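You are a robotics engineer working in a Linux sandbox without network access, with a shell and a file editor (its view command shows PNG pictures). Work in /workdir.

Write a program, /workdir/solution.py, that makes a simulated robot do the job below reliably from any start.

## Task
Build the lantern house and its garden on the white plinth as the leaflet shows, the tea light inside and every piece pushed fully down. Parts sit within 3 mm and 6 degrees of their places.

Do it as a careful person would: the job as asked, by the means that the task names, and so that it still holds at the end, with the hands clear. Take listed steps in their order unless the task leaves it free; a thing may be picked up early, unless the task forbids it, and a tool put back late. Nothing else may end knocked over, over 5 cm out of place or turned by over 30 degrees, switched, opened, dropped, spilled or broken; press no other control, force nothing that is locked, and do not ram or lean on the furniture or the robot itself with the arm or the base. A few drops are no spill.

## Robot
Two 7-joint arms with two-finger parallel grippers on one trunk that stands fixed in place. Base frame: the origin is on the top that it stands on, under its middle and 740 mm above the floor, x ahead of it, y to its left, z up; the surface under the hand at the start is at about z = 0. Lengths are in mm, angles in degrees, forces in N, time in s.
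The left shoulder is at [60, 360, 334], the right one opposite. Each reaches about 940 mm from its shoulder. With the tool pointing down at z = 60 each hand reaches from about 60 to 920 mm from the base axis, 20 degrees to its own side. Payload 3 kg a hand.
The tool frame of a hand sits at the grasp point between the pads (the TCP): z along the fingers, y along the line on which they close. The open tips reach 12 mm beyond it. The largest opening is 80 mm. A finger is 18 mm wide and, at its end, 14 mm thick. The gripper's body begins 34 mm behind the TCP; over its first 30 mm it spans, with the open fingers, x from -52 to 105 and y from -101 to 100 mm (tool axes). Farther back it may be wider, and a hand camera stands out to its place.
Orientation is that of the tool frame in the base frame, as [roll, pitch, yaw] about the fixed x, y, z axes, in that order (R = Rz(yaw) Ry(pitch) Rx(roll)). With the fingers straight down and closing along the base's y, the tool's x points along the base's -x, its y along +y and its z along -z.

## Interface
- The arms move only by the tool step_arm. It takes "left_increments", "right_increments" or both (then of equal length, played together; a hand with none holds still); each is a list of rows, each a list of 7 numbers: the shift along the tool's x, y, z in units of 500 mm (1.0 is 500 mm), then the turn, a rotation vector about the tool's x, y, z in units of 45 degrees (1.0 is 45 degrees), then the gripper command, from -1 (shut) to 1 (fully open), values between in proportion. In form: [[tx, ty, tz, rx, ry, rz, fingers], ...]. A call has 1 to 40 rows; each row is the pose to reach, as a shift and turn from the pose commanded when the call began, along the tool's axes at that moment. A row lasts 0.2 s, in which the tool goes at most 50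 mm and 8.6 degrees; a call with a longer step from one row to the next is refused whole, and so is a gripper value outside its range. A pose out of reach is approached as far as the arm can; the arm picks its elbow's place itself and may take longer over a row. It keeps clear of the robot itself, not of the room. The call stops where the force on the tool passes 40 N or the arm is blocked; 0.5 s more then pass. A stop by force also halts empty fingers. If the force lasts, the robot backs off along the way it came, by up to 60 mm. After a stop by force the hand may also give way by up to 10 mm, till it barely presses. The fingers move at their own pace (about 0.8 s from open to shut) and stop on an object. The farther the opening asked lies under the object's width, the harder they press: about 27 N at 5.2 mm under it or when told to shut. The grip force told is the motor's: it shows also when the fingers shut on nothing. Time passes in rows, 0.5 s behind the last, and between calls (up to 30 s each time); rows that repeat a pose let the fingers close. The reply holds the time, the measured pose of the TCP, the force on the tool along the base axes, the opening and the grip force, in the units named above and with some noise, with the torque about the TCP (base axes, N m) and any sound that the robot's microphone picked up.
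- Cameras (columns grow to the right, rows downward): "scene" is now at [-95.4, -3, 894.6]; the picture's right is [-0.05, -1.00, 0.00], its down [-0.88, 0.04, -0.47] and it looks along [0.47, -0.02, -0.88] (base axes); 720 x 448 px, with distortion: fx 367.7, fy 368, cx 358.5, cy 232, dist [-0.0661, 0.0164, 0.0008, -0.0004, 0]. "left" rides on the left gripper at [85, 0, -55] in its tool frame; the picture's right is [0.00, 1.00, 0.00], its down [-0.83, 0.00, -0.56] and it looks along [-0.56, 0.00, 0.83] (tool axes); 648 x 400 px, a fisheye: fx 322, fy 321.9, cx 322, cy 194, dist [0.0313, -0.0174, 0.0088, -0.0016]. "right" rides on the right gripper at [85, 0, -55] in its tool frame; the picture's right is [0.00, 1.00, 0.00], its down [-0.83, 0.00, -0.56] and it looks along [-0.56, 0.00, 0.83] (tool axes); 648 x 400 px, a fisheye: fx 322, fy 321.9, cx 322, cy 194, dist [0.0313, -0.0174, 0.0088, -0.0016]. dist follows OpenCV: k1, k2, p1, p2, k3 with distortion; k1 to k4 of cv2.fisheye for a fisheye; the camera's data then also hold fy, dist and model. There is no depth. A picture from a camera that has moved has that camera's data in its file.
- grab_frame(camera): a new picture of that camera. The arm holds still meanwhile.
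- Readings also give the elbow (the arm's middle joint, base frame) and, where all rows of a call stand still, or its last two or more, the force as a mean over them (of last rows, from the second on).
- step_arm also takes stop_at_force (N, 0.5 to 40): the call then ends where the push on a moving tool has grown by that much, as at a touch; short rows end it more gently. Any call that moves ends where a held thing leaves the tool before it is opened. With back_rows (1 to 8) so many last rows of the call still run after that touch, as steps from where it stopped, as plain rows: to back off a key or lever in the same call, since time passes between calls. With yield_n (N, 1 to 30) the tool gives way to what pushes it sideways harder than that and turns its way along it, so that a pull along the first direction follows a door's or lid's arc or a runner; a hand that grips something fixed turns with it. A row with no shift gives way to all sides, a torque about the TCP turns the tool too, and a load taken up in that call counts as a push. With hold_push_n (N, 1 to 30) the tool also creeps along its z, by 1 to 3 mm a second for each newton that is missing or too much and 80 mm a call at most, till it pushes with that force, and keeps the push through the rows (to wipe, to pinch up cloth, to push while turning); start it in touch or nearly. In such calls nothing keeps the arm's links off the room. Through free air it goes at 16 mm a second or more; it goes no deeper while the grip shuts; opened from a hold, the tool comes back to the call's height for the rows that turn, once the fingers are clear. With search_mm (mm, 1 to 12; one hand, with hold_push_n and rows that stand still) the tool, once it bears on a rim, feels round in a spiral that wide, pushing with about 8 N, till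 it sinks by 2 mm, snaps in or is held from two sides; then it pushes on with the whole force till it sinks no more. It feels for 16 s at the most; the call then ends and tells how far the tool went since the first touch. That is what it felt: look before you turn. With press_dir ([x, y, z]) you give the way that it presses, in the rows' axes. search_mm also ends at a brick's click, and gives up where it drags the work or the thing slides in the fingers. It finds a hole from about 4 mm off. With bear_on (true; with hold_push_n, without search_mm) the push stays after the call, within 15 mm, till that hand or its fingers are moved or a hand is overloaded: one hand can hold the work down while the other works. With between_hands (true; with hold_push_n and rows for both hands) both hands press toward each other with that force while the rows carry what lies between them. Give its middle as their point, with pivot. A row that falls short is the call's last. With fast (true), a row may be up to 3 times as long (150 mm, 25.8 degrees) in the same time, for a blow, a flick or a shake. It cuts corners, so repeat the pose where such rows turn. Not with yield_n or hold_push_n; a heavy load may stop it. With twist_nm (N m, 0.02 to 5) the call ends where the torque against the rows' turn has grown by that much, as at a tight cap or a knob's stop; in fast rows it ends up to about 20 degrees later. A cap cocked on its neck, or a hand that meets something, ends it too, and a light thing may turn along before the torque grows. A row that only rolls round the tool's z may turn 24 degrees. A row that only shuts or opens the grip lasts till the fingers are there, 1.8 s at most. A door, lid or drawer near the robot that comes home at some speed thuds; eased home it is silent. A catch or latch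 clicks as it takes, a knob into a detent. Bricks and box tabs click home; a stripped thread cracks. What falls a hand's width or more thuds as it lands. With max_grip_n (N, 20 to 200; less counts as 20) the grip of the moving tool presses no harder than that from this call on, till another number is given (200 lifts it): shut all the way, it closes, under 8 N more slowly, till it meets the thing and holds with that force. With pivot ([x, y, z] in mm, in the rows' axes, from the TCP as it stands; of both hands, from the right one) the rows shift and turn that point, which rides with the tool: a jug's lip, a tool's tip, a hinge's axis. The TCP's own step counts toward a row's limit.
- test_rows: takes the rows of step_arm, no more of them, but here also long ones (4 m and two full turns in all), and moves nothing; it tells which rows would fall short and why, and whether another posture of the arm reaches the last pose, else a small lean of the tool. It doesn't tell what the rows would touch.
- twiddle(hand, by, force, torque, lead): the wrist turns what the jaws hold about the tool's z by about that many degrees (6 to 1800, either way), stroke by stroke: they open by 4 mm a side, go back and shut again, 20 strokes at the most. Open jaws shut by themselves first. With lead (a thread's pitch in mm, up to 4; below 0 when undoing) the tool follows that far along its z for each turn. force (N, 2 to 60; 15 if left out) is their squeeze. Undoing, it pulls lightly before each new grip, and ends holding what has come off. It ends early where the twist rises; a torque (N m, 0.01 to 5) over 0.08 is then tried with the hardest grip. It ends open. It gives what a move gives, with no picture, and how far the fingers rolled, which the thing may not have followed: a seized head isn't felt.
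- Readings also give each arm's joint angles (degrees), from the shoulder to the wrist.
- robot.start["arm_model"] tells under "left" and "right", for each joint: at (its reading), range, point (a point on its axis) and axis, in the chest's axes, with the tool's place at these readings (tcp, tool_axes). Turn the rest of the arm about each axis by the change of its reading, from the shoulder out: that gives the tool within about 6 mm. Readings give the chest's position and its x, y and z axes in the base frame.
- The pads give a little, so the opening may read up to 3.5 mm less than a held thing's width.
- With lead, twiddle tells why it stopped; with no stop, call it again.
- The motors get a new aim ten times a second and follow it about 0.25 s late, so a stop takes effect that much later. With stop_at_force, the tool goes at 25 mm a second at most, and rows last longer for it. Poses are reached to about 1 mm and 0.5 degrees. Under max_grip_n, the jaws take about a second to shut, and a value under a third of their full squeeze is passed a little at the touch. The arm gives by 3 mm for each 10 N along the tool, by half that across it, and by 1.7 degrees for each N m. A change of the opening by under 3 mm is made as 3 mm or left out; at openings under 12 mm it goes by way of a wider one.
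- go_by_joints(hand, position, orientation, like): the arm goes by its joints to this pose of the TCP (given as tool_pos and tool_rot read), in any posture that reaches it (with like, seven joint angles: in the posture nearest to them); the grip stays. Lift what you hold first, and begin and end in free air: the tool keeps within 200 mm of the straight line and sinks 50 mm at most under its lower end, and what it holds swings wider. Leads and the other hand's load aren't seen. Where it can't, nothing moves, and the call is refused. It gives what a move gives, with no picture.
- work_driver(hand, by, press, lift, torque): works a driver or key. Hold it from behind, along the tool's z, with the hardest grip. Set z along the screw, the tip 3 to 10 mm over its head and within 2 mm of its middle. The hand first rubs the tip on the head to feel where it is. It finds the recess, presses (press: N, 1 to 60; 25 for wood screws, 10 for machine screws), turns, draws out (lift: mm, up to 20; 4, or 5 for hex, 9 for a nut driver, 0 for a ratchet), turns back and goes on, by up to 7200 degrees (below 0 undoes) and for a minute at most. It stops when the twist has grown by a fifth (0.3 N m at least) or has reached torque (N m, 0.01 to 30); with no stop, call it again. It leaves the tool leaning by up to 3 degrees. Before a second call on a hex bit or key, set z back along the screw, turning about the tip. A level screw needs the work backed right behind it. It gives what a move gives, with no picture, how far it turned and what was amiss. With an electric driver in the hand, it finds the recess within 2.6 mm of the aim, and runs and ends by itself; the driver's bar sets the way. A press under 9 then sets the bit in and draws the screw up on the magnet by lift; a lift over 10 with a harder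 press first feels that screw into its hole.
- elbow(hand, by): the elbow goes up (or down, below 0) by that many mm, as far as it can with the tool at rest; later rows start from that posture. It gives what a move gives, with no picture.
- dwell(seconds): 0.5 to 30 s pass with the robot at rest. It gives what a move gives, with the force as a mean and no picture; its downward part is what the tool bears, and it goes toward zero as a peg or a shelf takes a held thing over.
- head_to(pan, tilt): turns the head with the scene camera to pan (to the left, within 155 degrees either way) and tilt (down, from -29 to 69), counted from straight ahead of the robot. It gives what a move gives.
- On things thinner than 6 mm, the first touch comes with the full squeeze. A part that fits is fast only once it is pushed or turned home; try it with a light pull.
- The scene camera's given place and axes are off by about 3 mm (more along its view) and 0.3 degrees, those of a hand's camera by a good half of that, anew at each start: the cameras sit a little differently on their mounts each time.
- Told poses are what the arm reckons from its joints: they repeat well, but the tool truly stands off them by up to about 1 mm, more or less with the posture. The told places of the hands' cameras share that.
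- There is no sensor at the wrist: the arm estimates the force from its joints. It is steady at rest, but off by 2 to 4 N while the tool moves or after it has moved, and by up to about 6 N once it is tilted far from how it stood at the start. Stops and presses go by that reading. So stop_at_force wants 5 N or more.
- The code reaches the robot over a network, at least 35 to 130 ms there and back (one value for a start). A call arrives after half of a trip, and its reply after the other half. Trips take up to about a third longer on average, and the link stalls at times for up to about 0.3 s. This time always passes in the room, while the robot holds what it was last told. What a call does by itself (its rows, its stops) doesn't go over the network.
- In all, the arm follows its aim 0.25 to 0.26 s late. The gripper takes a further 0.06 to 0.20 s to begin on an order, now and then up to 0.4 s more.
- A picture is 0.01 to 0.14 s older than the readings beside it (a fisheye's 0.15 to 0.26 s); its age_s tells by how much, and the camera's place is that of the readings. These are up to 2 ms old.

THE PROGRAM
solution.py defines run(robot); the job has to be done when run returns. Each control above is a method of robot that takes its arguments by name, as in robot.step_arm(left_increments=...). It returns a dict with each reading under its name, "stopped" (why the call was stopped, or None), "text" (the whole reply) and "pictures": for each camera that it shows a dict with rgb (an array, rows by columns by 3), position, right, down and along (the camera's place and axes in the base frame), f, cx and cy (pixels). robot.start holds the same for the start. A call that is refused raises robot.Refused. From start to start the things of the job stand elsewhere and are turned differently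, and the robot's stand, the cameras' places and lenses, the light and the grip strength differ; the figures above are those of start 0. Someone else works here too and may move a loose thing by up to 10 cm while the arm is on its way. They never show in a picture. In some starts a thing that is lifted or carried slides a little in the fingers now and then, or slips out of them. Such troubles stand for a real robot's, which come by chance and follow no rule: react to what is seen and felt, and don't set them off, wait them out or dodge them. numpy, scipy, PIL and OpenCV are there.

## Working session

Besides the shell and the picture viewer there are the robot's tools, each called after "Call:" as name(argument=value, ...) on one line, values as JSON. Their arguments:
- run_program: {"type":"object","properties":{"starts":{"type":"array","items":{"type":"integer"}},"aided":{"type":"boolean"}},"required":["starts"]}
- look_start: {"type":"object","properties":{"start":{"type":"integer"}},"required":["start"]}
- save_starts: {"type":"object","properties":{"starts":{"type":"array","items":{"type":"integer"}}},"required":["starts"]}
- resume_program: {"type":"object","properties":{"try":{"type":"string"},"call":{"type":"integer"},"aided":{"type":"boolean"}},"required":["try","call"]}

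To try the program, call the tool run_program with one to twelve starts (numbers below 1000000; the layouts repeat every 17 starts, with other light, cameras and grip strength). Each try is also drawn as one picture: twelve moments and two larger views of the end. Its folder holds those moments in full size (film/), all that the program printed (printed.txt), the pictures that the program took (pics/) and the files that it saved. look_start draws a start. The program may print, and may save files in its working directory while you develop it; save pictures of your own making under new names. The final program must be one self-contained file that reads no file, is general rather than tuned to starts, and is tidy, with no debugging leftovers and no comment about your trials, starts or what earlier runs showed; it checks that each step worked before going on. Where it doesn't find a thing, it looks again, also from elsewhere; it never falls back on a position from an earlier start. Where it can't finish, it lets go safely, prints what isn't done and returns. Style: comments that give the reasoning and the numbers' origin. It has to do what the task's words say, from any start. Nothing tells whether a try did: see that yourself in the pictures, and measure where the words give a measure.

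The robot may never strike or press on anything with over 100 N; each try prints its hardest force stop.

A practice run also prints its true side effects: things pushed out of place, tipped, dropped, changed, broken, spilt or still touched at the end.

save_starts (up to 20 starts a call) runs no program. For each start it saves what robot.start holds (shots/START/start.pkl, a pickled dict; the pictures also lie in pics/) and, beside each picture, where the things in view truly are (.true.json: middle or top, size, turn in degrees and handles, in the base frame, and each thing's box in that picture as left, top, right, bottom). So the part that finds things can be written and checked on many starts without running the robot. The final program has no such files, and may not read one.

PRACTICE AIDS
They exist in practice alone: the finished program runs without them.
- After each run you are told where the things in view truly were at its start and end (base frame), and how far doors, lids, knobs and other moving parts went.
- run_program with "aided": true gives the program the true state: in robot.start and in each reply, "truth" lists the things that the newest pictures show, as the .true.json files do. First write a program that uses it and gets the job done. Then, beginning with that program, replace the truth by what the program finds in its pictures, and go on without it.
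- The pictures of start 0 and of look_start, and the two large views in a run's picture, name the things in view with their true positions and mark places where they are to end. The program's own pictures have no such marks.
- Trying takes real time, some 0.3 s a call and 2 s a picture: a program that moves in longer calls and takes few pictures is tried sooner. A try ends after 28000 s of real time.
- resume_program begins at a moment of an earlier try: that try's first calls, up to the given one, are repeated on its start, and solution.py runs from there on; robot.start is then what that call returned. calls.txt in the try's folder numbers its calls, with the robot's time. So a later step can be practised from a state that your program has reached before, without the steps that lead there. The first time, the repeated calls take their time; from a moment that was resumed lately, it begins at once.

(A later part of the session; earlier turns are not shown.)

```bash
cd /workdir; sed -n 420,690p dev/e_job.py
```

```text
    def build(self):
        self.persist(self.eyes.survey, 3)
        for _ in range(len(STEPS) + 5):  # a part that is knocked out of its seat takes a further step
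            self.persist(self.step, 12)
            if not self.open_steps():
                self.persist(self.eyes.inspect, 2)
            if not self.open_steps():
                return
        raise Trouble("the parts do not stay in their places")

    def step(self):
        """Brings the next part into its seat, from whatever state the last try has left."""
        for arm in self.arms:
            if arm.load is not None and not arm.grips():
                self.follow_fall(arm)
        self.eyes.refresh()
        if self.knocked:
            self.knocked = False
            self.eyes.inspect()
        kind, seat = self.open_steps()[0]
        x, y = (self.room.plinth.pose @ seat)[:2, 3]
        if np.hypot(x, y) < 230:  # the hand reaches out by up to 150 mm there, so the head's bracket makes way
            self.eyes.turn_head(90 if y < 0 else -90)
        arm = next((arm for arm in self.arms if arm.load is not None), None) or self.pick(kind, seat)
        if arm.load.kind is not kind:
            self.set_down(arm)
            raise Trouble(f"the {kind.name} has to go in first")
        while arm.load is not None:
            arm.tries += 1
            if arm.tries > 4:
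                self.set_down(arm)
                raise Trouble(f"the {kind.name} needs a new grip")
            way = way_to_seat(arm, arm.load, arm.hold, arm.grip_width, seat)
            if way.cost > PASSING + 2:
                arm = self.pass_on(arm, seat)
                way = way_to_seat(arm, arm.load, arm.hold, arm.grip_width, seat)
            self.put_in(way, seat)

    def follow_fall(self, arm):
        """Finds a part that has slipped out, beginning under the hand."""
        part = arm.forget_load()
        part.pose = self.room.settled(part, part.pose[None], at_rest=True)[0]
        self.knocked |= norm(part.centre - self.room.plinth.centre) < 220
        arm.fingers(80 if arm.tool[2, 3] > 220 else 20)
        arm.rise()
        self.eyes.examine(part)

    def pick(self, kind, seat):
        parts = [part for part in self.room.parts if part.kind is kind and part.base is not self.room.plinth]
        # One that has left its holder comes first, as it may lie in the way.
        for part in sorted(parts, key=lambda part: part.base is not None):
            views = self.eyes.examine(part)
            way = plan_pick(self.arms, part, seat)
            if way.cost < np.inf:
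                break
        else:
            if part.base is None:
                self.shove(part)
            raise Trouble(f"there was no room to grip the {kind.name}")
        arm, planned = way.arm, part.pose
        arm.other.park()
        self.approach(way)
        # Someone may have moved it while the arm was on its way.
        last = self.eyes.look(arm.name)
        (self.room.sits if part.base else self.room.remeasure)(part, views + last)
        verdict = judge(part, self.room.backdrops(last, [part]))
        self.last = verdict  # DEV
        if verdict.edges < 0.35 or kind.apart(planned, part.pose)[0] > 5:
            arm.line(way.goals[0], 15)
            raise Trouble(f"the {part.name} has moved")
        self.take(way, part)
        arm.line(raised(arm.tool, 20), 5)
        arm.rise()
        arm.check_grip()
        return arm

    def shove(self, part):
        """Pushes a part gently out of a tight spot."""
        way = plan_shove(self.arms, part)
        if way.cost < np.inf:
            arm, (above, start, _, end) = way.arm, way.goals[-4:]
            arm.other.park()
            arm.fingers(0)
            arm.travel(way.posture)
            arm.move(above, 15)
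            arm.line(start, 4, stop_at_force=5)
            if apart(arm.tool, start)[0] < 3:
                arm.line(raised(end, arm.tool[2, 3] - start[2, 3]), 4, stop_at_force=5)
                arm.line(pose(*3 * unit(start[:3, 3] - end[:3, 3])) @ arm.tool)
            arm.line(raised(arm.tool, HOVER), 8)

    def approach(self, way):
        """Goes to a way's last pose but one."""
        if way.cost == np.inf:
            raise Trouble("there is no free way for the hand")
        if way.opening:
            way.arm.fingers(way.opening)
        way.arm.travel(way.posture)
        way.arm.move(way.goals[-2], 15)

    def take(self, way, part):
        arm, goal = way.arm, part.pose @ inverse(way.hold)
        start = arm.tool
        arm.move(goal @ pose(z=-35), 15)
        arm.line(goal, 5, stop_at_force=8)
        miss = between(goal, arm.tool)
        if norm(miss[:3]) > 3:
            arm.line(start, 10)
            raise Trouble(f"the fingers met something on their way to the {part.name}")
        arm.fingers(0)
        part.base, arm.grip_width = None, way.width
        if not arm.grips():
            arm.fingers(way.opening)
            arm.line(start, 10)
            raise Trouble(f"the fingers missed the {part.name}")
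        # Closing centres the part and squares it to the pads.
        arm.load, arm.hold, arm.tries = part, twist(-miss * [1, 0, 1, 0, 1, 0]) @ way.hold, 0
        part.held = True

    def pass_on(self, giver, seat):
        """Hands the part to the other arm, which takes it so that it fits its seat."""
        part, taker = giver.load, giver.other
        given, taken = ways_to_pass(giver, part, giver.hold, giver.grip_width, seating_grips(taker, part, seat))
        if taken.cost == np.inf:
            self.set_down(giver)
            raise Trouble(f"the {part.name} lay badly in the fingers")
        giver.travel(given.posture)
        giver.check_grip()
        self.approach(taken)
        views = self.eyes.look(giver.name, taker.name)
        try:
            giver.check_grip()
            self.eyes.measure_hold(giver, views)
            self.take(taken, part)
        except Trouble:
            taker.line(taken.goals[0], 15)
            raise
        giver.load = None
        giver.fingers(giver.width + LET_GO)
        giver.move(giver.tool @ pose(z=-STANDOFF), 10)
        taker.line(taker.tool @ pose(z=-STANDOFF), 15)
        giver.travel(giver.parked)
        taker.check_grip()
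        return taker

    def put_in(self, way, seat):
        """Seats the held part and checks it. If it has slid too far for this way, it stays in the hand."""
        self.approach(way)
        arm, plinth = way.arm, self.room.plinth
        part, arm.hold = arm.load, way.hold
        arm.check_grip()
        # The hand's own camera sees a plate only edge on, so the other hand's watches it from the side.
        with arm.supposing(claims=list(arm.chain.solve(way.goals[-1], arm.posture[None], 12)[0])):
            watched = self.eyes.aim(arm.other, part.points, (250, 290, 340, 400), (28, 20, 38),
                                    lambda toward: -3 * min(abs(toward @ arm.tool[:3, 1]), 0.7), part)
        cameras = [arm.other.name, arm.name] if watched else [arm.name]
        for _ in range(2):
            views = self.eyes.look(*cameras)
            arm.check_grip()
            if not self.room.remeasure(plinth, views):
                raise Trouble("the plinth has moved")
            self.eyes.measure_hold(arm, views, [plinth])
            self.room.carry_riders(plinth)
            goal = plinth.pose @ seat @ inverse(arm.hold)
            distance, angle = apart(goal, way.goals[-1])
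            tight = tightness(self.room.fine_points(part, goal[:3, 3], 260), arm.width + LET_GO, [goal], 0.3)
            if distance > 12 or angle > 5 or tight == np.inf:
                print('  slid')  # DEV
                return arm.other.park()
            if self.insert(arm, goal, part.kind.entry):
                break
            arm.line(raised(arm.tool, way.goals[-2][2, 3] - arm.tool[2, 3]), 4)
        else:
            self.knocked = True
            raise Trouble(f"the {part.name} does not go in")
        arm.forget_load()
        part.base, part.place = plinth, seat
        arm.fingers(arm.width + LET_GO)
        arm.line(raised(arm.tool, STANDOFF), 8)
        if not self.room.sits(part, self.eyes.look(*cameras)):
            arm.rise()
            self.eyes.examine(part)
        arm.other.park()
        if part.base is None:
            raise Trouble(f"the {part.name} does not sit in its place")

    def insert(self, arm, goal, entry):
        """Lowers the part and pushes it home; tells whether it went all the way down."""
        down, across = (-goal[2, :3]).tolist(), (goal @ arm.hold)[:3, 1]
        # A search spiral finds a fixed slot. A loose one is dragged along by it, and is tried for from either side.
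        asides = [0, 1.5, -1.5]

        def height():
            return arm.tool[2, 3] - goal[2, 3]

        def lift_to(aside):
            arm.line(raised(arm.tool, 4), 2)
            arm.line(raised(pose(*aside * across) @ goal, height()), 2)

        arm.move(raised(goal, entry + 15), 10)
        arm.move(raised(goal, entry + 3), 4)
        arm.line(goal, 4, stop_at_force=6)
        while height() > 2.5:
            # The plinth slides from about 5 N on, so the part is coaxed in with no more than that.
            before = height()
            arm.follow([arm.tool] * 8, hold_push_n=5, press_dir=down)
            if height() < before - 1:
                arm.line(raised(arm.tool, -max(height(), 0)), 4, stop_at_force=6)
            elif not asides:
                lift_to(0)
                return False
            elif aside := asides.pop(0):
                lift_to(aside)
                arm.line(raised(arm.tool, -height()), 4, stop_at_force=6)
            else:
                arm.follow([arm.tool] * 3, hold_push_n=10, search_mm=3, press_dir=down)
            arm.check_grip()
        arm.follow([arm.tool] * 8, hold_push_n=12, press_dir=down)
        home = height() < 2.5
        arm.line(raised(arm.tool, 2.5), 1)  # takes most of the push off; the arm has given by 3.6 mm under it
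        return home

    def set_down(self, arm):
        """Lays the part on an open spot of the table and lets go of it."""
        room, part = self.room, arm.load
        spots = GROUND[::10, ::10].reshape(-1, 3)
        spots = spots[np.all([room.on_table(spots + [x, y, 0]) for x, y in oblong(0, 0, 240, 240)], 0)]
        space = np.minimum(cKDTree(room.points()[:, :2]).query(spots[:, :2])[0], 120)
        low, best = apply(DOWN, arm.outline())[:, 2].min(), Way()
        for cost, x, y in sorted(zip(norm(spots - arm.tool[:3, 3], axis=1) / 100 + (120 - space) / 8, *spots.T[:2]))[:150]:
            if cost + 1 < best.cost:
                goal = pose(x, y, -low, yaw=RANDOM.normal() * 60) @ DOWN
                goals = arm.way_in([raised(goal, HOVER), goal])
                strain, posture = arm.best_posture(goals)
                cost += strain + tightness(room.fine_points(part, goal[:3, 3], 260), 80, [raised(goal, 3)])
                best = cheapest([best, Way(cost, posture, goals, arm)])
        self.approach(best)
        arm.line(raised(best.goals[-1], 1), 2, stop_at_force=5)
        arm.forget_load()
        arm.fingers(arm.width + 30)
        arm.line(raised(arm.tool, STANDOFF), 8)

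    def stand_back(self):
        """Lets go of whatever is held and takes the hands clear."""
        for arm in sorted(self.arms, key=lambda arm: arm.load is not None):
            with contextlib.suppress(Trouble, self.robot.Refused):
                if arm.load is not None and arm.grips():
                    arm.rise()
                    self.set_down(arm)
                arm.park()


def run(robot):
    job = Job(robot)
    try:
        job.build()
        report = "The lantern house and its garden are built."
    except (Trouble, robot.Refused) as trouble:
        report = f"Stopped, as {trouble}. Not done: {', '.join(kind.name for kind, _ in job.open_steps())}."
    job.stand_back()
    print(report)
```

```bash
cd /workdir; cat dev/d_motion.py
```

```text
# ---------------------------------------------------------------------------
# The arms: kinematics, clearance and motion
# ---------------------------------------------------------------------------

KEEP_OFF = 9  # the robot halts a hand 9 to 30 mm short of the balls that stand for its links here


def hand_boxes(opening):
    """The hand as boxes (low corner, high corner) in the tool frame.

    The outer bounds are the gripper's stated ones; how they split into body,
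    side box and camera is measured in a side view of the hand.
    """
    half = opening / 2
    return np.array([
        [[-9.5, half, -8], [9.5, half + 15, 12]], [[-9.5, -half - 15, -8], [9.5, -half, 12]],      # tips
        [[-10.5, half + 2, -34], [10.5, half + 27, -8]], [[-10.5, -half - 27, -34], [10.5, -half - 2, -8]],
        [[-22, -102, -104], [22, 102, -34]],     # body
        [[-52, -22, -86], [-22, 22, -40]],       # box on the body's back
        [[62, -22, -90], [112, 22, -36]],        # camera
        [[22, -12, -106], [90, 12, -62]],        # its bracket
        [[-62, -62, -160], [62, 62, -104]]], float)  # flange and its knob


def box_gap(boxes, points, enough=15):
    """The least distance from any of the points to any of the boxes, counted up to what is enough."""
    points = np.ascontiguousarray(points.T)
    low, high = boxes[:, 0, :, None], boxes[:, 1, :, None]
    points = np.compress(((points > low.min(0) - enough) & (points < high.max(0) + enough)).all(0), points, 1)
    beyond = np.maximum(np.maximum(low - points, points - high), 0)
    return np.sqrt((beyond ** 2).sum(1).min(initial=enough ** 2))


def box_points(boxes, spacing):
    """Points on the surfaces of boxes."""
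    clouds = []
    for low, high in np.asarray(boxes, float):
        steps = [np.linspace(a, b, int(np.ceil((b - a) / spacing)) + 1) for a, b in zip(low, high)]
        grid = np.stack(np.meshgrid(*steps), -1).reshape(-1, 3)
        clouds.append(grid[((grid == low) | (grid == high)).any(1)])
    return np.vstack(clouds)


def drum_points(x, y, radius, height):
    """Points on the side of an upright cylinder."""
    return [(*point, z) for z in range(0, height + 1, 10) for point in circle(x, y, radius, radius)]


# The head's motor, bracket, mast and camera, which turn with its pan, as the cameras see them.
HEAD_BOXES = np.array([[[-36, -36, 0], [36, 36, 88]], [[-140, -30, 87], [79, 30, 110]],
                       [[-80, -25, 110], [20, 25, 400]], [[-170, -60, 400], [-10, 60, 950]]])
HEAD = box_points(HEAD_BOXES, 10)
# The head's round foot, and the space round each arm's foot that the robot keeps its hands out of.
FEET = np.array(drum_points(0, 0, 50, 50) + drum_points(60, 360, 105, 160) + drum_points(60, -360, 105, 160))


def box_shape(boxes):
    return Shape([face for low, high in boxes for face in prism(
        oblong(*(low + high)[:2] / 2, *(high - low)[:2]), low[2], high[2], "unknown")], 50)


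# The robot's own parts, as they hide things in a picture.
HEAD_SHAPE, FINGER_SHAPE = box_shape(HEAD_BOXES[:3]), box_shape(hand_boxes(0)[[0, 2]])
BODY_SHAPE, HAND_SHAPE = box_shape(hand_boxes(0)[4:5]), box_shape(hand_boxes(0)[4:])
DISC_SHAPE = Shape(prism(circle(0, 0, 1, 14), -1, 0, "unknown")[:1])


class Chain:
    """Kinematics of one arm, for many postures at once, from robot.start["arm_model"]."""

    def __init__(self, model, chest):
        self.at = np.array(model["at"])
        self.low, self.high = np.array(model["range"]).T
        self.point = apply(chest, model["point"])
        self.axis = unit(np.array(model["axis"]) @ chest[:3, :3].T)
        self.tool = chest @ frame(model["tcp"], np.array(model["tool_axes"][2]), model["tool_axes"][0])
        self.skew = np.cross(np.eye(3), self.axis[:, None])
        # The links as balls (link, centre, radius). The forearm's slim half runs on the arm's inner side.
        shoulder, _, upper, elbow, wrist, _, flange = self.point
        inner = -self.axis[5] * np.sign(shoulder[1])
        back = self.axis[4] * np.sign(self.axis[4] @ (elbow - wrist))
        balls = [(0, shoulder - [0, 0, drop], radius) for drop, radius in ((310, 100), (240, 78), (170, 68), (100, 72))]
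        balls += [(0, shoulder + side * self.axis[1], 68) for side in (-65, 0, 65)]
        balls += [(2, shoulder + share * (upper - shoulder), 68) for share in (0.3, 0.55, 0.8)]
        balls += [(3, elbow + side * self.axis[3], 65) for side in (-50, 50)]
        balls += [(4, wrist + along * back + out * inner, radius) for along, out, radius in (
            (320, 0, 62), (230, 0, 62), (150, 50, 55), (75, 85, 48), (0, 75, 58), (0, 0, 55))]
        balls += [(5, flange - up * self.tool[:3, 2], 55) for up in (55, 100, 140)]
        self.ball_link, self.ball_centre, self.ball_radius = (np.array(column) for column in zip(*balls))

    def links(self, postures):
        """How each link has moved from the model's posture (n x 7 x 4 x 4)."""
        angle = np.radians(np.atleast_2d(postures) - self.at)[..., None, None]
        turn = np.eye(3) + np.sin(angle) * self.skew + (1 - np.cos(angle)) * (self.skew @ self.skew)
        links = np.zeros(turn.shape[:2] + (4, 4))
        links[..., :3, :3], links[..., 3, 3] = turn, 1
        links[..., :3, 3] = self.point - (turn @ self.point[..., None])[..., 0]
        for joint in range(1, 7):
            links[:, joint] = links[:, joint - 1] @ links[:, joint]
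        return links

    def tools(self, postures):
        return self.links(postures)[:, 6] @ self.tool

    def balls(self, postures):
        links = self.links(postures)[:, self.ball_link]
        return (links[..., :3, :3] @ self.ball_centre[..., None])[..., 0] + links[..., :3, 3]

    def solve(self, goal, postures, rounds):
        """Damped least squares from each posture; gives the postures and which of them reach the goal."""
        for _ in range(rounds):
            links = self.links(postures)
            tools = links[:, 6] @ self.tool
            axes = (links[..., :3, :3] @ self.axis[..., None])[..., 0]
            points = (links[..., :3, :3] @ self.point[..., None])[..., 0] + links[..., :3, 3]
            # 300 mm of shift weigh as much as a radian of turn.
            jacobian = np.concatenate([np.cross(axes, tools[:, None, :3, 3] - points) / 300, axes], -1)
            turn = Rotation.from_matrix(goal[:3, :3] @ np.swapaxes(tools[:, :3, :3], 1, 2)).as_rotvec()
            error = np.c_[(goal[:3, 3] - tools[:, :3, 3]) / 300, turn]
            if np.abs(error).max() < 1e-4:
                break
            for _ in range(2):  # the second pass does without the joints that press on a limit
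                square = np.swapaxes(jacobian, 1, 2) @ jacobian + 1e-3 * np.eye(6)
                step = np.degrees(jacobian @ np.linalg.solve(square, error[..., None]))[..., 0]
                jacobian = jacobian * ~(((postures <= self.low + 1) & (step < 0))
                                        | ((postures >= self.high - 1) & (step > 0)))[..., None]
            step /= np.maximum(1, np.abs(step).max(1, keepdims=True) / 25)
            postures = np.clip(postures + step, self.low + 1, self.high - 1)
        return postures, norm(error, axis=1) < 2e-3

    def strain(self, postures):
        """A cost that grows near joint limits, with a stretched arm and with a twisted one."""
        room = np.minimum(postures - self.low, self.high - postures)
        return (np.exp(-room / 7).sum(1) * 6 + np.exp(-(postures[:, 3] - 30) / 10) * 4
                + np.clip((18 - postures[:, 5]) / 5, 0, 5) + (postures[:, 2] / 90) ** 2 + (postures[:, 4] / 140) ** 2)


class Arm:
    """One arm: its readings, what it holds, and moves that keep clear of what the room holds."""

    def __init__(self, robot, name, room):
        self.robot, self.name, self.room = robot, name, room
        axes = np.array(robot.start["chest axes"])
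        self.chain = Chain(robot.start["arm_model"][name], frame(robot.start["chest position"], axes[2], axes[0]))
        self.side = np.sign(self.chain.point[0, 1])
        self.other = None
        self.load = None       # the thing in the fingers
        self.hold = None       # its pose in the tool frame
        self.grip_width = 0.0  # its width between the pads
        self.tries = 0         # to seat it with this grip
        self.claims = []       # postures that it is about to take
        self.missed = []       # poses that it has failed to reach; later plans shun them
        self.read(robot.start)
        self.opening = min(self.width, 80.0)  # as commanded
        camera = robot.start["pictures"][name]
        self.mount = inverse(self.tool) @ frame(camera["position"], np.array(camera["along"]), camera["right"])
        # Parked, the arm hides next to nothing of the table from the scene camera.
        self.parked = self.chain.solve(pose(380, 470 * self.side, 400, yaw=15 * self.side) @ DOWN,
                                       np.array([[0.0, -10, 0, 125, 0, 60, 0]]), 40)[0][0]

    def read(self, reply):
        self.reply = reply
        self.tool = pose(*reply[self.name + "_tool_pos"], *reply[self.name + "_tool_rot"])
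        self.posture = np.array(reply[self.name + "_joint angles"])
        self.force = np.array(reply[self.name + "_contact_force"])
        self.width = reply[self.name + "_width"]
        if self.load is not None:
            self.load.pose = self.tool @ self.hold

    @contextlib.contextmanager
    def supposing(self, **changes):
        """Plans made within take the arm to be in another state."""
        if "posture" in changes:
            changes["tool"] = self.chain.tools(changes["posture"])[0]
        before = {name: getattr(self, name) for name in changes}
        vars(self).update(changes)
        try:
            yield
        finally:
            vars(self).update(before)

    def call(self, control, **arguments):
        reply = control(**arguments)
        self.read(reply)
        self.other.read(reply)
        return reply["stopped"]

    def shapes(self, eye, own_camera):
        """The arm as placed shapes for a drawing; each ball of the links is a disc that faces the eye."""
        shapes = [(BODY_SHAPE if own_camera else HAND_SHAPE, self.tool)]
        shapes += [(FINGER_SHAPE, self.tool @ pose(yaw=yaw) @ pose(y=self.width / 2)) for yaw in (0, 180)]
        for centre, radius in zip(self.chain.balls(self.posture)[0], 1.15 * self.chain.ball_radius):
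            shapes.append((DISC_SHAPE, frame(centre, eye - centre, [1, 2, 3]) @ np.diag([radius] * 3 + [1])))
        return shapes

    # Straight moves

    def follow(self, goals, **options):
        """One row per pose; gives the reason if the call was stopped."""
        rows = [[*(between(self.tool, goal) / [500, 500, 500, 45, 45, 45]).tolist(), float(self.opening / 40 - 1)]
                for goal in goals]
        return self.call(self.robot.step_arm, **{self.name + "_increments": rows}, **options)

    def line(self, goal, pace=25.0, **options):
        """A straight move of at most pace mm and 6 degrees a row."""
        distance, angle = apart(self.tool, goal)
        count = int(min(39, max(distance / pace, angle / 6))) + 1
        step = between(self.tool, goal)
        return self.follow([self.tool @ twist(step * (i + 1) / count) for i in range(count)], **options)

    def move(self, goal, pace=25.0):
        """A straight move through free air, checked."""
        self.check(goal, self.line(goal, pace))

    def check(self, goal, stopped):
        distance, angle = apart(self.tool, goal)
        if stopped or distance > 6 or angle > 3:
            self.missed += [] if stopped else [goal]
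            raise Trouble(f"the {self.name} arm did not arrive ({stopped or 'out of reach'})")

    def fingers(self, opening, **options):
        self.opening = float(np.clip(opening, 0, 80))
        self.follow([self.tool], **options)

    def grips(self):
        """Whether the opening fits the held part: the pads give by up to 3.5 mm, and shut they read 0."""
        return max(0.8, self.grip_width - 4.5) < self.width < self.grip_width + 4

    def check_grip(self):
        if not self.grips():
            raise Trouble(f"the {self.load.name} has slipped out of the fingers")

    def forget_load(self):
        part, self.load = self.load, None
        part.held = False
        return part

    # Planned moves

    def obstacles(self, with_other=True):
        """Points on the room's things and the other hand, and the other arm's balls with their radii."""
        other = self.other
        postures = np.array([other.posture] + other.claims if with_other else [other.parked])
        points = np.vstack([self.room.points(), *apply(other.chain.tools(postures), other.outline())])
        return cKDTree(points), np.vstack(other.chain.balls(postures)), np.tile(other.chain.ball_radius, len(postures))

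    def hand_gap(self, tools, obstacles):
        """The free distance round the hand and its load in each pose."""
        tree, balls, radii = obstacles
        hand = apply(tools, self.outline())
        return np.min([tree.query(hand, distance_upper_bound=60)[0], self.room.inside(hand),
                       (distances(hand, balls) - radii).min(2) - KEEP_OFF], (0, 2))

    def body_gap(self, postures, obstacles):
        """The free distance round the links in each posture, and between the hand and the robot itself."""
        chain, (tree, theirs, their_radii) = self.chain, obstacles
        balls, radii = chain.balls(postures), chain.ball_radius
        hand = apply(chain.tools(postures), self.outline())
        moving, trunk, foot = chain.ball_link >= 2, chain.ball_link <= 2, chain.ball_link == 0
        near = np.min([tree.query(balls[:, moving], distance_upper_bound=130)[0], self.room.inside(balls[:, moving]),
                       (distances(balls[:, moving], theirs) - their_radii).min(2)], 0) - radii[moving]
        # The forearm passes close by the arm's own foot in many good postures, so that gap counts fourfold.
        forearm = distances(balls[:, -7:-4], balls[:, foot]) - radii[-7:-4, None] - radii[foot]
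        return np.min([near.min(1) - KEEP_OFF, 4 * forearm.min((1, 2)),
                       (distances(hand, theirs) - their_radii).min((1, 2)) - KEEP_OFF,
                       (distances(hand, balls[:, trunk]) - radii[trunk]).min((1, 2)) - KEEP_OFF,
                       (distances(balls[:, -4:], balls[:, trunk]) - radii[trunk]).min((1, 2)) - 55 - KEEP_OFF], 0)

    def outline(self):
        """Points on the hand and its load, in the tool frame."""
        points = box_points(hand_boxes(self.width), 30)
        return points if self.load is None else np.vstack([points, apply(self.hold, self.load.shape.sparse)])

    def way_in(self, goals):
        """These poses, led in from straight above, from where the hand and its load have 28 mm of room."""
        above = np.array([raised(goals[0], height) for height in range(0, 181, 20)])
        gaps = self.hand_gap(above, self.obstacles())
        top = np.argmax(gaps >= min(28, gaps.max() - 3))
        return list(above[top:0:-3]) + goals

    def best_posture(self, goals, margin=4.0):
        """(cost, posture at the first pose) for running straight through these poses; the cost may be endless."""
        chain, obstacles = self.chain, self.obstacles()
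        if self.hand_gap(goals[0][None], obstacles)[0] < margin:
            return np.inf, None
        reach = goals[-1][:3, 3] - chain.point[0]
        seeds = [np.degrees(np.arctan2(reach[1], reach[0])) * chain.axis[0, 2], 10, 0, 125, 0, 50, -45]
        seeds = seeds + RANDOM.normal(size=(48, 7)) * [45, 30, 45, 20, 55, 25, 90]
        seeds[0] = self.posture
        # The last pose is the tightest, so the postures are found there and followed back.
        postures, reached = chain.solve(goals[-1], np.clip(seeds, chain.low, chain.high), 30)
        postures, costs = postures[reached], np.zeros(reached.sum())
        for goal in goals[::-1]:
            if len(postures):
                before = postures
                postures, free = chain.solve(goal, postures, 8)
                gaps = self.body_gap(postures, obstacles)
                costs = np.maximum(costs, chain.strain(postures) + np.abs(postures - before).max(1) / 60
                                   + np.maximum(22 - gaps, 0) / 4)
                free &= gaps > (margin if goal is goals[0] else 0)
                postures, costs = postures[free], costs[free]
        if len(postures) == 0:
            return np.inf, None
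        costs += np.abs(postures - self.posture).max(1) / 150
        costs += 4 * sum(max(apart(goal, missed)) < 25 for goal in goals for missed in self.missed)
        return costs.min(), postures[costs.argmin()]

    def route(self, goal):
        """Postures that lead to the goal posture along free, straight lines in joint space."""
        ends, obstacles = np.array([self.posture, goal]), self.obstacles()
        end_place = self.chain.tools(ends)[:, :3, 3]

        def gaps(postures):
            return np.c_[self.hand_gap(self.chain.tools(postures), obstacles), self.body_gap(postures, obstacles)]

        def free(postures):
            # Near an end, no more room is asked for than that end itself has.
            away = distances(self.chain.tools(postures)[:, :3, 3], end_place)[..., None]
            needed = (np.minimum(0.75 * end_gaps, 1.2 * end_gaps) - 1 + away * margins / 280).min(1)
            return (gaps(postures) > np.minimum(margins, needed)).all(1)

        def scatter(postures, spread):
            return np.clip(postures + RANDOM.normal(size=postures.shape) * spread, self.chain.low + 5, self.chain.high - 5)

        # The hand needs 35 mm, as the points on it lie 30 mm apart; the links' balls make do with less.
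        end_gaps = gaps(ends)
        for search, margins in ((way_by_one_via, (35, 30)), (way_by_one_via, (35, 15)),
                                (way_by_trees, (35, 12)), (way_by_trees, (30, 8)), (way_by_trees, (30, 5))):
            way = search(*ends, free, scatter)
            if way:
                return way
        self.missed.append(self.chain.tools(goal)[0])
        raise Trouble(f"the {self.name} arm finds no free way")

    def swing(self, posture):
        """Goes by the joints, in pieces whose bow stays well inside what go_by_joints allows."""
        start = self.posture
        way = self.chain.tools(np.linspace(start, posture, 9))
        places, goal = way[:, :3, 3], way[-1]
        bow = norm(places - np.linspace(places[0], places[-1], 9), axis=1).max()
        if bow < 130 and places[:, 2].min() > places[[0, -1], 2].min() - 30:
            angles = Rotation.from_matrix(goal[:3, :3]).as_euler("xyz", degrees=True)
            try:
                stopped = self.call(self.robot.go_by_joints, hand=self.name, position=goal[:3, 3].tolist(),
                                    orientation=angles.tolist(), like=posture.tolist())
                return self.check(goal, stopped)
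            except self.robot.Refused:
                print('REFUSED', self.name, start, posture, self.other.posture)  # DEV
                if np.abs(posture - start).max() < 20:  # over so short a piece, rows keep the posture too
                    return self.check(goal, self.follow(way[1:]))
        self.swing((start + posture) / 2)
        return self.swing(posture)

    def travel(self, posture):
        if np.abs(posture - self.posture).max() > 0.5:
            for via in self.route(posture):
                self.swing(via)

    def rise(self):
        """Goes straight up out of whatever surrounds the hand."""
        way = self.way_in([self.tool])
        if len(way) > 1:
            self.line(way[0], 15)

    def park(self):
        if apart(self.tool, self.chain.tools(self.parked)[0])[0] > 20:
            self.rise()
            self.travel(self.parked)


def free_share(start, end, free):
    """How much of the straight line between two postures is free, from its start on."""
    way = np.linspace(start, end, int(np.abs(end - start).max() / 2.5) + 3)
    for first in range(0, len(way), 12):
        blocked = np.flatnonzero(~free(way[first:first + 12]))
        if len(blocked):
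            return (first + blocked[0] - 1) / (len(way) - 1)
    return 1


def way_by_one_via(start, goal, free, scatter):
    """The straight way, or one with a single small detour."""
    if free_share(start, goal, free) == 1:
        return [goal]
    for spread in (12, 25):
        vias = scatter(start + RANDOM.random((120, 1)) * (goal - start), spread)
        vias = vias[free(vias)]
        for via in vias[np.argsort(norm(vias - start, axis=1) + norm(vias - goal, axis=1))][:20]:
            if free_share(goal, via, free) == 1 and free_share(start, via, free) == 1:
                return [via, goal]
    return []


def way_by_trees(start, goal, free, scatter):
    """Grows a tree of free ways from each end till the two meet (RRT-Connect), then cuts the corners."""
    trees = [[start]], [[goal]]
    for i in range(160):
        tree = trees[i % 2]
        target, tips = scatter(tree[RANDOM.integers(len(tree))][-1], RANDOM.choice([12, 35])), []
        for tree in (tree, trees[1 - i % 2]):
            branch = min(tree, key=lambda way: norm(way[-1] - target))
            share = free_share(branch[-1], target, free)
            if share < 1:
                target = branch[-1] + 0.8 * share * (target - branch[-1])
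                if share <= 0 or np.abs(target - branch[-1]).max() < 4:
                    break
            tree.append(branch + [target])
            tips.append(share)
        if tips[1:] == [1]:
            rest, way = trees[0][-1][1:] + trees[1][-1][-2::-1], [start]
            while rest:
                far = next(j for j in reversed(range(len(rest))) if j == 0 or free_share(way[-1], rest[j], free) == 1)
                way, rest = way + [rest[far]], rest[far + 1:]
            return way[1:]
    return []


def distances(first, second):
    """All distances between two sets of points (... x n x m)."""
    squares = (first ** 2).sum(-1)[..., None] + (second ** 2).sum(-1)[..., None, :]
    return np.sqrt(np.maximum(squares - 2 * first @ np.swapaxes(second, -1, -2), 0))
```

```bash
cd /workdir; cat dev/t_sim.py dev/t_why.py; cat dev/c_room.py
```

```text
# planning-only simulation: the robot teleports, vision is perfect
import json, types
class Tele:
    class Refused(Exception): pass
    def __init__(s, start): s.start = start; s.r = {k: v for k, v in start.items() if k != 'pictures'}; s.expect = 0; s.deg = 0
    def put(s, a, q):
        T = a.chain.tools(q)[0]; s.r = dict(s.r, stopped=None); s.deg += np.abs(q - a.posture).max() * (a.load is not None)
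        s.r.update({a.name + '_tool_pos': T[:3, 3], a.name + '_tool_rot': Rotation.from_matrix(T[:3, :3]).as_euler('xyz', degrees=True), a.name + '_joint angles': q}); return s.r
    def go_by_joints(s, hand, position, orientation, like): return s.put(s.arms[hand], np.array(like))
    def head_to(s, **k): return dict(s.r, stopped=None)
    def step_arm(s, **k):
        a = s.arms['left' if 'left_increments' in k else 'right']; rows = k[a.name + '_increments']; q = a.posture[None]
        for r in rows[::-4][::-1]: q = a.chain.solve(a.tool @ twist(np.array(r[:6]) * [500, 500, 500, 45, 45, 45]), q, 10)[0]
        s.put(a, q[0]); o = (rows[-1][6] + 1) * 40; s.r[a.name + '_width'] = o if o > 0 else a.width if a.load is not None else s.expect; return s.r
def layout(n, rnd=None):
    start = pickle.load(open(f'/workdir/shots/{n}/start.pkl', 'rb')); R = Tele(start); job = Job(R); R.arms = {a.name: a for a in job.arms}; room = job.room
    truth = []
    for f in glob.glob(f'/workdir/shots/{n}/pics/*.true.json'):
        d = json.load(open(f)); d = d if isinstance(d, list) else d.get('things', d.get('truth'))
        truth += [t for t in d if not any(norm(np.subtract(t['centre'], u['centre'])) < 2 for u in truth)]
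    for f in glob.glob(f'/workdir/runs/015_start{n}/*.pkl'):
        truth += [t for t in pickle.load(open(f, 'rb'))['truth'] if not any(norm(np.subtract(t['centre'], u['centre'])) < 4 for u in truth)]
    T = true_poses(truth)
    for t in room.bases + room.parts[-4:]:
        c = [x for x in T if x[0] is t.kind]
        if c:
            t.pose = c[0][1]
            if c[0][2] > 45: t.pose = room.settled(t, (pose(*c[0][3], yaw=heading(t.pose)) @ pose(roll=90) @ pose(yaw=90) @ pose(*-t.shape.centre))[None], True)[0]
    for b, (_, H) in zip(room.boards, BOARDS):
        if b.pose is None: print('no board', n); return None
        room.carry_riders(b)
    for t in room.parts[-4:]:
        if t.pose is None: t.pose = pose(200, 120, 0); print('missing', t.name, n)
    room.floor, room.wall = 0, room.leaflet.centre[0] + 130
    room.table &= (GROUND[..., 0] < room.wall) & (GROUND[..., 0] > -60) & (np.abs(GROUND[..., 1]) < 740)
    if rnd is not None:
        P = room.plinth; tree = cKDTree(np.vstack([t.points for t in room.known([P])] + [FEET])); first = P.pose
        for _ in range(500):
            P.pose = pose(rnd.uniform(225, 350), first[1, 3] + rnd.uniform(-60, 60), 0, yaw=rnd.uniform(0, 360))
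            if tree.query(P.points)[0].min() > 15: break
    for a in job.arms: a.read(R.put(a, a.parked))
    return job
good = Verdict(1, 1, 1, 1)
Eyes.look = lambda s, *names: [types.SimpleNamespace(eye=(s.arms[n == 'right'].tool @ s.arms[n == 'right'].mount)[:3, 3]) for n in names]
Eyes.measure_hold = Eyes.survey = lambda *a: None
Room.sits = lambda s, part, views: s.carry_riders(part.base) or True
Room.backdrops = Room.remeasure = Room.stays = lambda *a, **k: True
Room.locate = judge = lambda *a, **k: good
LOG = []
def wrap(cls, name, g):
    f = getattr(cls, name) if cls else globals()[name]
    def w(*a, **k): return g(f, *a, **k)
    setattr(cls, name, w) if cls else globals().__setitem__(name, w)
def _(f, s, way, part): s.robot.expect = way.width - .5; return f(s, way, part)
wrap(Job, 'take', _)
def _(f, arms, part, seat): w = f(arms, part, seat); LOG.append(f'{part.name[:4]}{w.arm.name[0].upper() if w.arm else ""}{w.cost:.0f}'); return w
wrap(None, 'plan_pick', _)
def _(f, s, arm, points, ranges, *a, **k):
    r = f(s, arm, points, ranges, *a, **k)
    if not r and arm.other.load is not None: LOG.append('BLIND')
    return r
wrap(Eyes, 'aim', _)
for nm in ('pass_on', 'set_down', 'shove'): wrap(Job, nm, lambda f, *a, nm=nm: LOG.append(nm.upper()) or f(*a))
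wrap(None, 'way_by_trees', lambda f, *a: LOG.append('~') or f(*a))
wrap(Eyes, 'turn_head', lambda f, s, pan: pan and LOG.append('H') or f(s, pan))
def simulate(job, tries=3):
    LOG.clear()
    while job.open_steps():
        kind, seat = job.open_steps()[0]
        for i in range(tries):
            try: job.step(); break
            except Trouble as e: LOG.append(f'<{e}>')
        else:
            LOG.append('FAIL')
            for a in job.arms:
                if a.load is not None: a.forget_load()
                a.read(job.robot.put(a, a.parked))
            t = min([p for p in job.room.parts if p.kind is kind and p.base is not job.room.plinth], key=lambda p: p.base is not None)
            t.base, t.place = job.room.plinth, seat; job.room.carry_riders(t.base)
    return ' '.join(x for x in LOG if not re.fullmatch(r'.{4}[LR]\d', x))
if __name__ == '__main__' and len(sys.argv) > 1:
    for n in eval(sys.argv[1]):
        job = layout(n % 17, np.random.default_rng(n) if n >= 17 else None)
        if job is None: continue
        t0 = time.time(); P = job.room.plinth.pose; s = simulate(job)
        print(n, P[:2, 3].round(), round(heading(P)), f'{time.time() - t0:.0f}s', s, flush=True)
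def upto(job,i):
    room=job.room
    for kind,seat in STEPS[:i]:
        t=next(p for p in room.parts if p.kind is kind and p.base is not room.plinth); t.base,t.place=room.plinth,seat
    room.carry_riders(room.plinth); kind,seat=STEPS[i]
    return next(p for p in room.parts if p.kind is kind and p.base is not room.plinth),seat
def why(job,t,seat):
    room=job.room; S=room.plinth.pose@seat; pts=room.fine_points(t,S[:3,3],260); print(t.name,S[:2,3],round(heading(S)))
    for g in t.kind.grips:
        hold=inverse(g.tool); sl=lean(hold@DOWN)
        for tw in t.kind.twins():
            tool=S@tw@g.tool; tight=tightness(pts,g.width+LET_GO,[raised(tool,h) for h in (0,20,45)])
            if tight==np.inf or sl>80: continue
            o=[]
            for arm in job.arms:
                with arm.supposing(load=t,hold=hold,width=g.width):
                    goals=arm.way_in([raised(tool,t.kind.entry+HOVER),tool]); c=arm.best_posture(goals)[0]
                    ch=arm.chain; Q,ok=ch.solve(tool,RANDOM.uniform(ch.low,ch.high,(300,7)),50)
                    o.append(f'{arm.name[0]} c{c:.0f} n{ok.sum()} gap{arm.body_gap(Q[ok],arm.obstacles()).max() if ok.any() else -99:.0f} up{goals[0][2,3]-tool[2,3]:.0f} h{arm.hand_gap(goals[0][None],arm.obstacles())[0]:.0f}')
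            print('  w',g.width,'x',round(g.tool[0,3]),'sl',round(sl),'lean to',round(np.degrees(np.arctan2(-tool[1,2],-tool[0,2]))),'cam',round(heading(tool)),f't{tight:.1f}',' | '.join(o))


# ---------------------------------------------------------------------------
# The room: what stands where, and how it is found
# ---------------------------------------------------------------------------

# Doubts about a pose: shift along x, y, z in mm, then turn about them in degrees.
ON_TABLE = (4, 4, 0.1, 0.03, 0.03, 2)
AT_REST = (4, 4, 1.5, 2, 2, 5)
ASKEW = (4, 4, 4, 6, 6, 6)
CELL = 4  # of the map of all that the arms can reach
GROUND = np.stack(np.meshgrid(np.arange(-100, 900, CELL), np.arange(-800, 800, CELL), [0], indexing="ij"), -1)[:, :, 0]


class Thing:
    def __init__(self, kind, base=None, place=None):
        self.kind, self.shape, self.name = kind, kind.shape, kind.name
        self.pose = None                      # None while it is lost
        self.base, self.place = base, place   # the board or plinth that it sits in, and where
        self.held = False

    @property
    def centre(self):
        return spot(self.pose, self.shape.centre)

    @property
    def points(self):
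        return apply(self.pose, self.shape.sparse)


class Room:
    def __init__(self):
        self.plinth, self.leaflet = Thing(PLINTH), Thing(LEAFLET)
        self.boards = [Thing(kind) for kind, _ in BOARDS]
        self.bases = [self.plinth, *self.boards, self.leaflet]
        self.parts = [Thing(kind, base, pose(x, y, 8, yaw=90))
                      for base, (_, holders) in zip(self.boards, BOARDS) for kind, x, y, _ in holders]
        self.parts += [Thing(kind) for kind in (ROOF, SNOWMAN, CHIMNEY, TEA_LIGHT)]
        self.table = np.ones(GROUND.shape[:2], bool)
        # Until the table has been seen, the hands keep above the tallest thing, the leaflet.
        self.floor, self.wall = 280.0, np.inf
        self.head = np.eye(4)

    def known(self, but=()):
        return [thing for thing in self.bases + self.parts if thing.pose is not None and thing not in but]

    def riders(self, base):
        return [part for part in self.parts if part.base is base]

    def trunk(self):
        return np.vstack([FEET, apply(self.head, HEAD)])

    def points(self):
        return np.vstack([self.trunk()] + [thing.points for thing in self.known() if not thing.held])

    def fine_points(self, but, place, radius):
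        points = np.vstack([self.trunk()] + [apply(thing.pose, thing.shape.dense) for thing in self.known([but])])
        return points[norm(points - place, axis=1) < radius]

    def inside(self, points):
        """How far points are above the table and short of the wall behind it."""
        return np.minimum(points[..., 2] - self.floor, self.wall - points[..., 0])

    def on_table(self, points):
        cell = np.clip((points[..., :2] - GROUND[0, 0, :2]) / CELL + 0.5, 0, np.array(self.table.shape) - 1).astype(int)
        return self.table[cell[..., 0], cell[..., 1]]

    def settled(self, thing, poses, at_rest):
        """The poses raised out of the table, the boards and the plinth; at rest, also lowered onto them."""
        corners = apply(poses, thing.shape.corners)
        ground = np.zeros(corners.shape[:2])
        for base, top in zip(self.bases, (18, 8, 8)):
            if base.pose is not None and thing in self.parts:
                over = np.abs(apply(inverse(base.pose), corners)) < base.shape.corners.max(0)
                ground[over[..., 0] & over[..., 1]] = top
        poses[:, 2, 3] -= (corners[..., 2] - ground).min(1, initial=np.inf if at_rest else 0)
        return poses

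    def backdrops(self, views, without):
        return [Drawing(view, self, self.known(without)) for view in views]

    def find_table(self, view):
        """The table is the hull of the large blue areas; the wall stands at its far edge."""
        pixels = view.project(GROUND)
        blue = view.match[(*view.camera.index(pixels), MATERIALS.index("table"))]
        blue = cv2.GaussianBlur(blue * ((pixels > 0) & (pixels < view.camera.size)).all(-1), (0, 0), 2) > 0.6
        _, labels, stats, _ = cv2.connectedComponentsWithStats(cv2.morphologyEx(np.uint8(blue), cv2.MORPH_OPEN, np.ones((9, 9))))
        large = (labels > 0) & (stats[labels, cv2.CC_STAT_AREA] * CELL ** 2 > 150 ** 2)
        if not large.any():
            raise Trouble("the table is not in sight")
        hull = cv2.convexHull(cv2.findNonZero(np.uint8(large)))
        self.table = cv2.fillConvexPoly(np.zeros(large.shape, np.uint8), hull, 1) > 0
        self.wall = GROUND[self.table.sum(1) * CELL > 600, 0, 0].max(initial=500)

    def seeds(self, kind, backdrops, heights):
        """Places over the table where the kind's colours show and nothing known explains them, the likeliest first."""
        places, votes = GROUND[:, :, None] + np.outer(heights, [0, 0, 1]), 0
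        blur = max(kind.shape.radius / 2.5, 14) / CELL
        for backdrop in backdrops:
            view = backdrop.view
            index = view.camera.index(view.project(places))
            visible = self.table[..., None] & (backdrop.depth[index] > norm(places - view.eye, axis=-1) - 20)
            rival = backdrop.match(index)
            signs = [visible * np.maximum(view.match[(*index, MATERIALS.index(name))] - rival, 0) for name in kind.telltales]
            # A patch of the kind's size counts, a much wider one does not.
            blobs = [cv2.GaussianBlur(sign, (0, 0), blur) - cv2.GaussianBlur(sign, (0, 0), 2.5 * blur) for sign in signs]
            votes = votes + np.prod(np.maximum(blobs, 0) + 0.002, 0).reshape(visible.shape) ** (1 / len(signs))
        places, votes, seeds = places[self.table].reshape(-1, 3), votes[self.table].ravel(), []
        for _ in range(4):
            seeds.append(places[votes.argmax()])
            votes[norm(places[:, :2] - seeds[-1][:2], axis=1) < kind.shape.radius + 15] = 0
        return seeds

    def guesses(self, thing, patches, backdrops, at_rest):
        """The likeliest few, unlike each other, of many ways that the thing could lie round the seeds."""
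        kind, count = thing.kind, 900 if at_rest else 6000
        steps, guesses = RANDOM.normal(size=(count, 6)) * (5 + kind.shape.radius / 7), []
        if at_rest:
            steps[:, 3:] = np.linspace([0, 0, -180], [0, 0, 180], count)
            rests = np.array([pose(roll=roll, pitch=pitch) for roll, pitch in kind.rests])[np.arange(count) % len(kind.rests)]
            seeds = zip(self.seeds(kind, backdrops, [min(kind.shape.centre[2] + 4, 25)]), (4, 2, 2, 1))
        else:
            steps[:, 3:] = Rotation.from_quat(RANDOM.normal(size=(count, 4))).as_rotvec(degrees=True)
            rests, seeds = np.eye(4), zip(self.seeds(kind, backdrops, range(10, 140, 18)), (10, 2))
        for seed, share in seeds:
            poses, chosen = pose(*seed) @ twist(steps) @ rests @ pose(*-kind.shape.centre), []
            poses = self.settled(thing, poses, at_rest)
            gains = patches.gain(poses, backdrops) - ~self.on_table(poses[:, :3, 3])
            for i in np.argsort(-gains)[:60]:
                if len(chosen) < share and all(kind.apart(poses[i], other)[1] > 45 for other in chosen):
                    chosen.append(poses[i])
            guesses += chosen
        return guesses

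    def locate(self, thing, views, anywhere=False):
        """Gives a thing the pose that fits the views best, near its last one or anywhere, and tells how well it fits."""
        riders, last, loose = self.riders(thing), thing.pose, thing in self.parts
        backdrops = self.backdrops(views, [thing] + riders)
        shapes = [(thing.shape, np.eye(4))] + [(rider.shape, rider.place) for rider in riders]
        patches, results = Patches(shapes, 450), []

        def consider(guess, spread=None, at_rest=True):
            if spread:
                guess = climb(patches, backdrops, guess, pose(*spot(guess, thing.shape.centre)), spread,
                              lambda poses: self.settled(thing, poses, at_rest))
            thing.pose = guess
            self.carry_riders(thing)
            doubt = (AT_REST if at_rest else ASKEW) if loose else ON_TABLE
            verdict = fit([backdrop.with_things(riders) for backdrop in backdrops],
                          {thing: (pose(*thing.centre), doubt)})[thing]
            if any(twin.kind is thing.kind and norm(twin.centre - thing.centre) < 4 for twin in self.known([thing])):
                verdict.edges = 0
            results.append((verdict.merit + 10 * patches.gain(thing.pose, backdrops) / len(views), verdict, thing.pose))
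            results.sort(key=lambda result: (not result[1].good, -result[0]))

        def unsure():
            return not results[0][1].good or results[0][1].edges < 0.75

        shift = 3 + thing.shape.radius / 15
        if last is not None:
            consider(last if loose else pose(*last[:2, 3], yaw=heading(last)))
            if unsure():
                consider(last, (5, 5, 0, 0, 0, 3), not loose)
        if anywhere:
            tilt = 12 * (thing.shape.radius < 45) + 4 * loose  # a part may lie over a board's edge
            for guess in self.guesses(thing, Patches(shapes, 160), backdrops, at_rest=True):
                consider(guess, (shift, shift, 0, tilt, tilt, 12))
            if loose and len(views) > 1 and unsure():  # one that has fallen may lean on anything
                for guess in self.guesses(thing, Patches(shapes, 160), backdrops, at_rest=False):
                    consider(guess, (shift, shift, shift, 14, 14, 14), at_rest=False)
                for _, _, guess in results[:3]:
                    consider(guess, (3, 3, 3, 6, 6, 6), at_rest=False)
            if thing.kind in (PLINTH, CHIMNEY):  # these look much alike when turned
                consider(results[0][2] @ pose(yaw=180 / thing.kind.turns))
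        self.results = results  # DEV
        _, verdict, thing.pose = results[0]
        if thing.kind.turns > 2:  # a round part that lies is gripped from its x side
            thing.pose = frame(thing.pose[:3, 3], thing.pose[:3, 2], [0.05, 0, 1])
        self.carry_riders(thing)
        return verdict

    def remeasure(self, thing, views, anywhere=False):
        """Tells whether the views show a thing; only then is its pose changed."""
        last = thing.pose
        found = self.locate(thing, views, anywhere).good
        thing.pose = thing.pose if found else last
        self.carry_riders(thing)
        return found

    def stays(self, thing, views):
        """False if a thing should show in the views and does not. From afar, thin parts show few of their edges."""
        verdict = judge(thing, self.backdrops(views, [thing]))
        return verdict.seen < 0.4 or verdict.edges > (0.3 if thing in self.parts else 0.5)

    def sits(self, part, views):
        """Whether a part sits in its place, by a little less than the 3 mm and 6 degrees allowed; None if unclear."""
        base = part.base
        self.remeasure(base, views)
        backdrops = self.backdrops(views, [part, base])

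        def measure(doubt):
            return fit(backdrops, {part: (pose(*part.centre), doubt), base: (base.pose, ON_TABLE)})[part], part.pose

        # It is taken to stand upright and fully down, unless another pose fits clearly better.
        verdict, measured = measure(ON_TABLE)
        if verdict.edges < 0.75 and self.remeasure(part, views):
            free = measure(AT_REST)
            if free[0].edges > verdict.edges + 0.08:
                verdict, measured = free
        self.carry_riders(base)
        distance, angle = part.kind.apart(measured, part.pose)
        self.last = verdict, between(part.pose, measured), distance  # DEV
        if verdict.good:
            part.pose = measured
            return bool(distance < 2.5 and angle < 5)
        return False if verdict.seen > 0.4 and verdict.edges < 0.4 else None

    def carry_riders(self, base):
        for rider in self.riders(base):
            rider.pose = None if base.pose is None else base.pose @ rider.place
```

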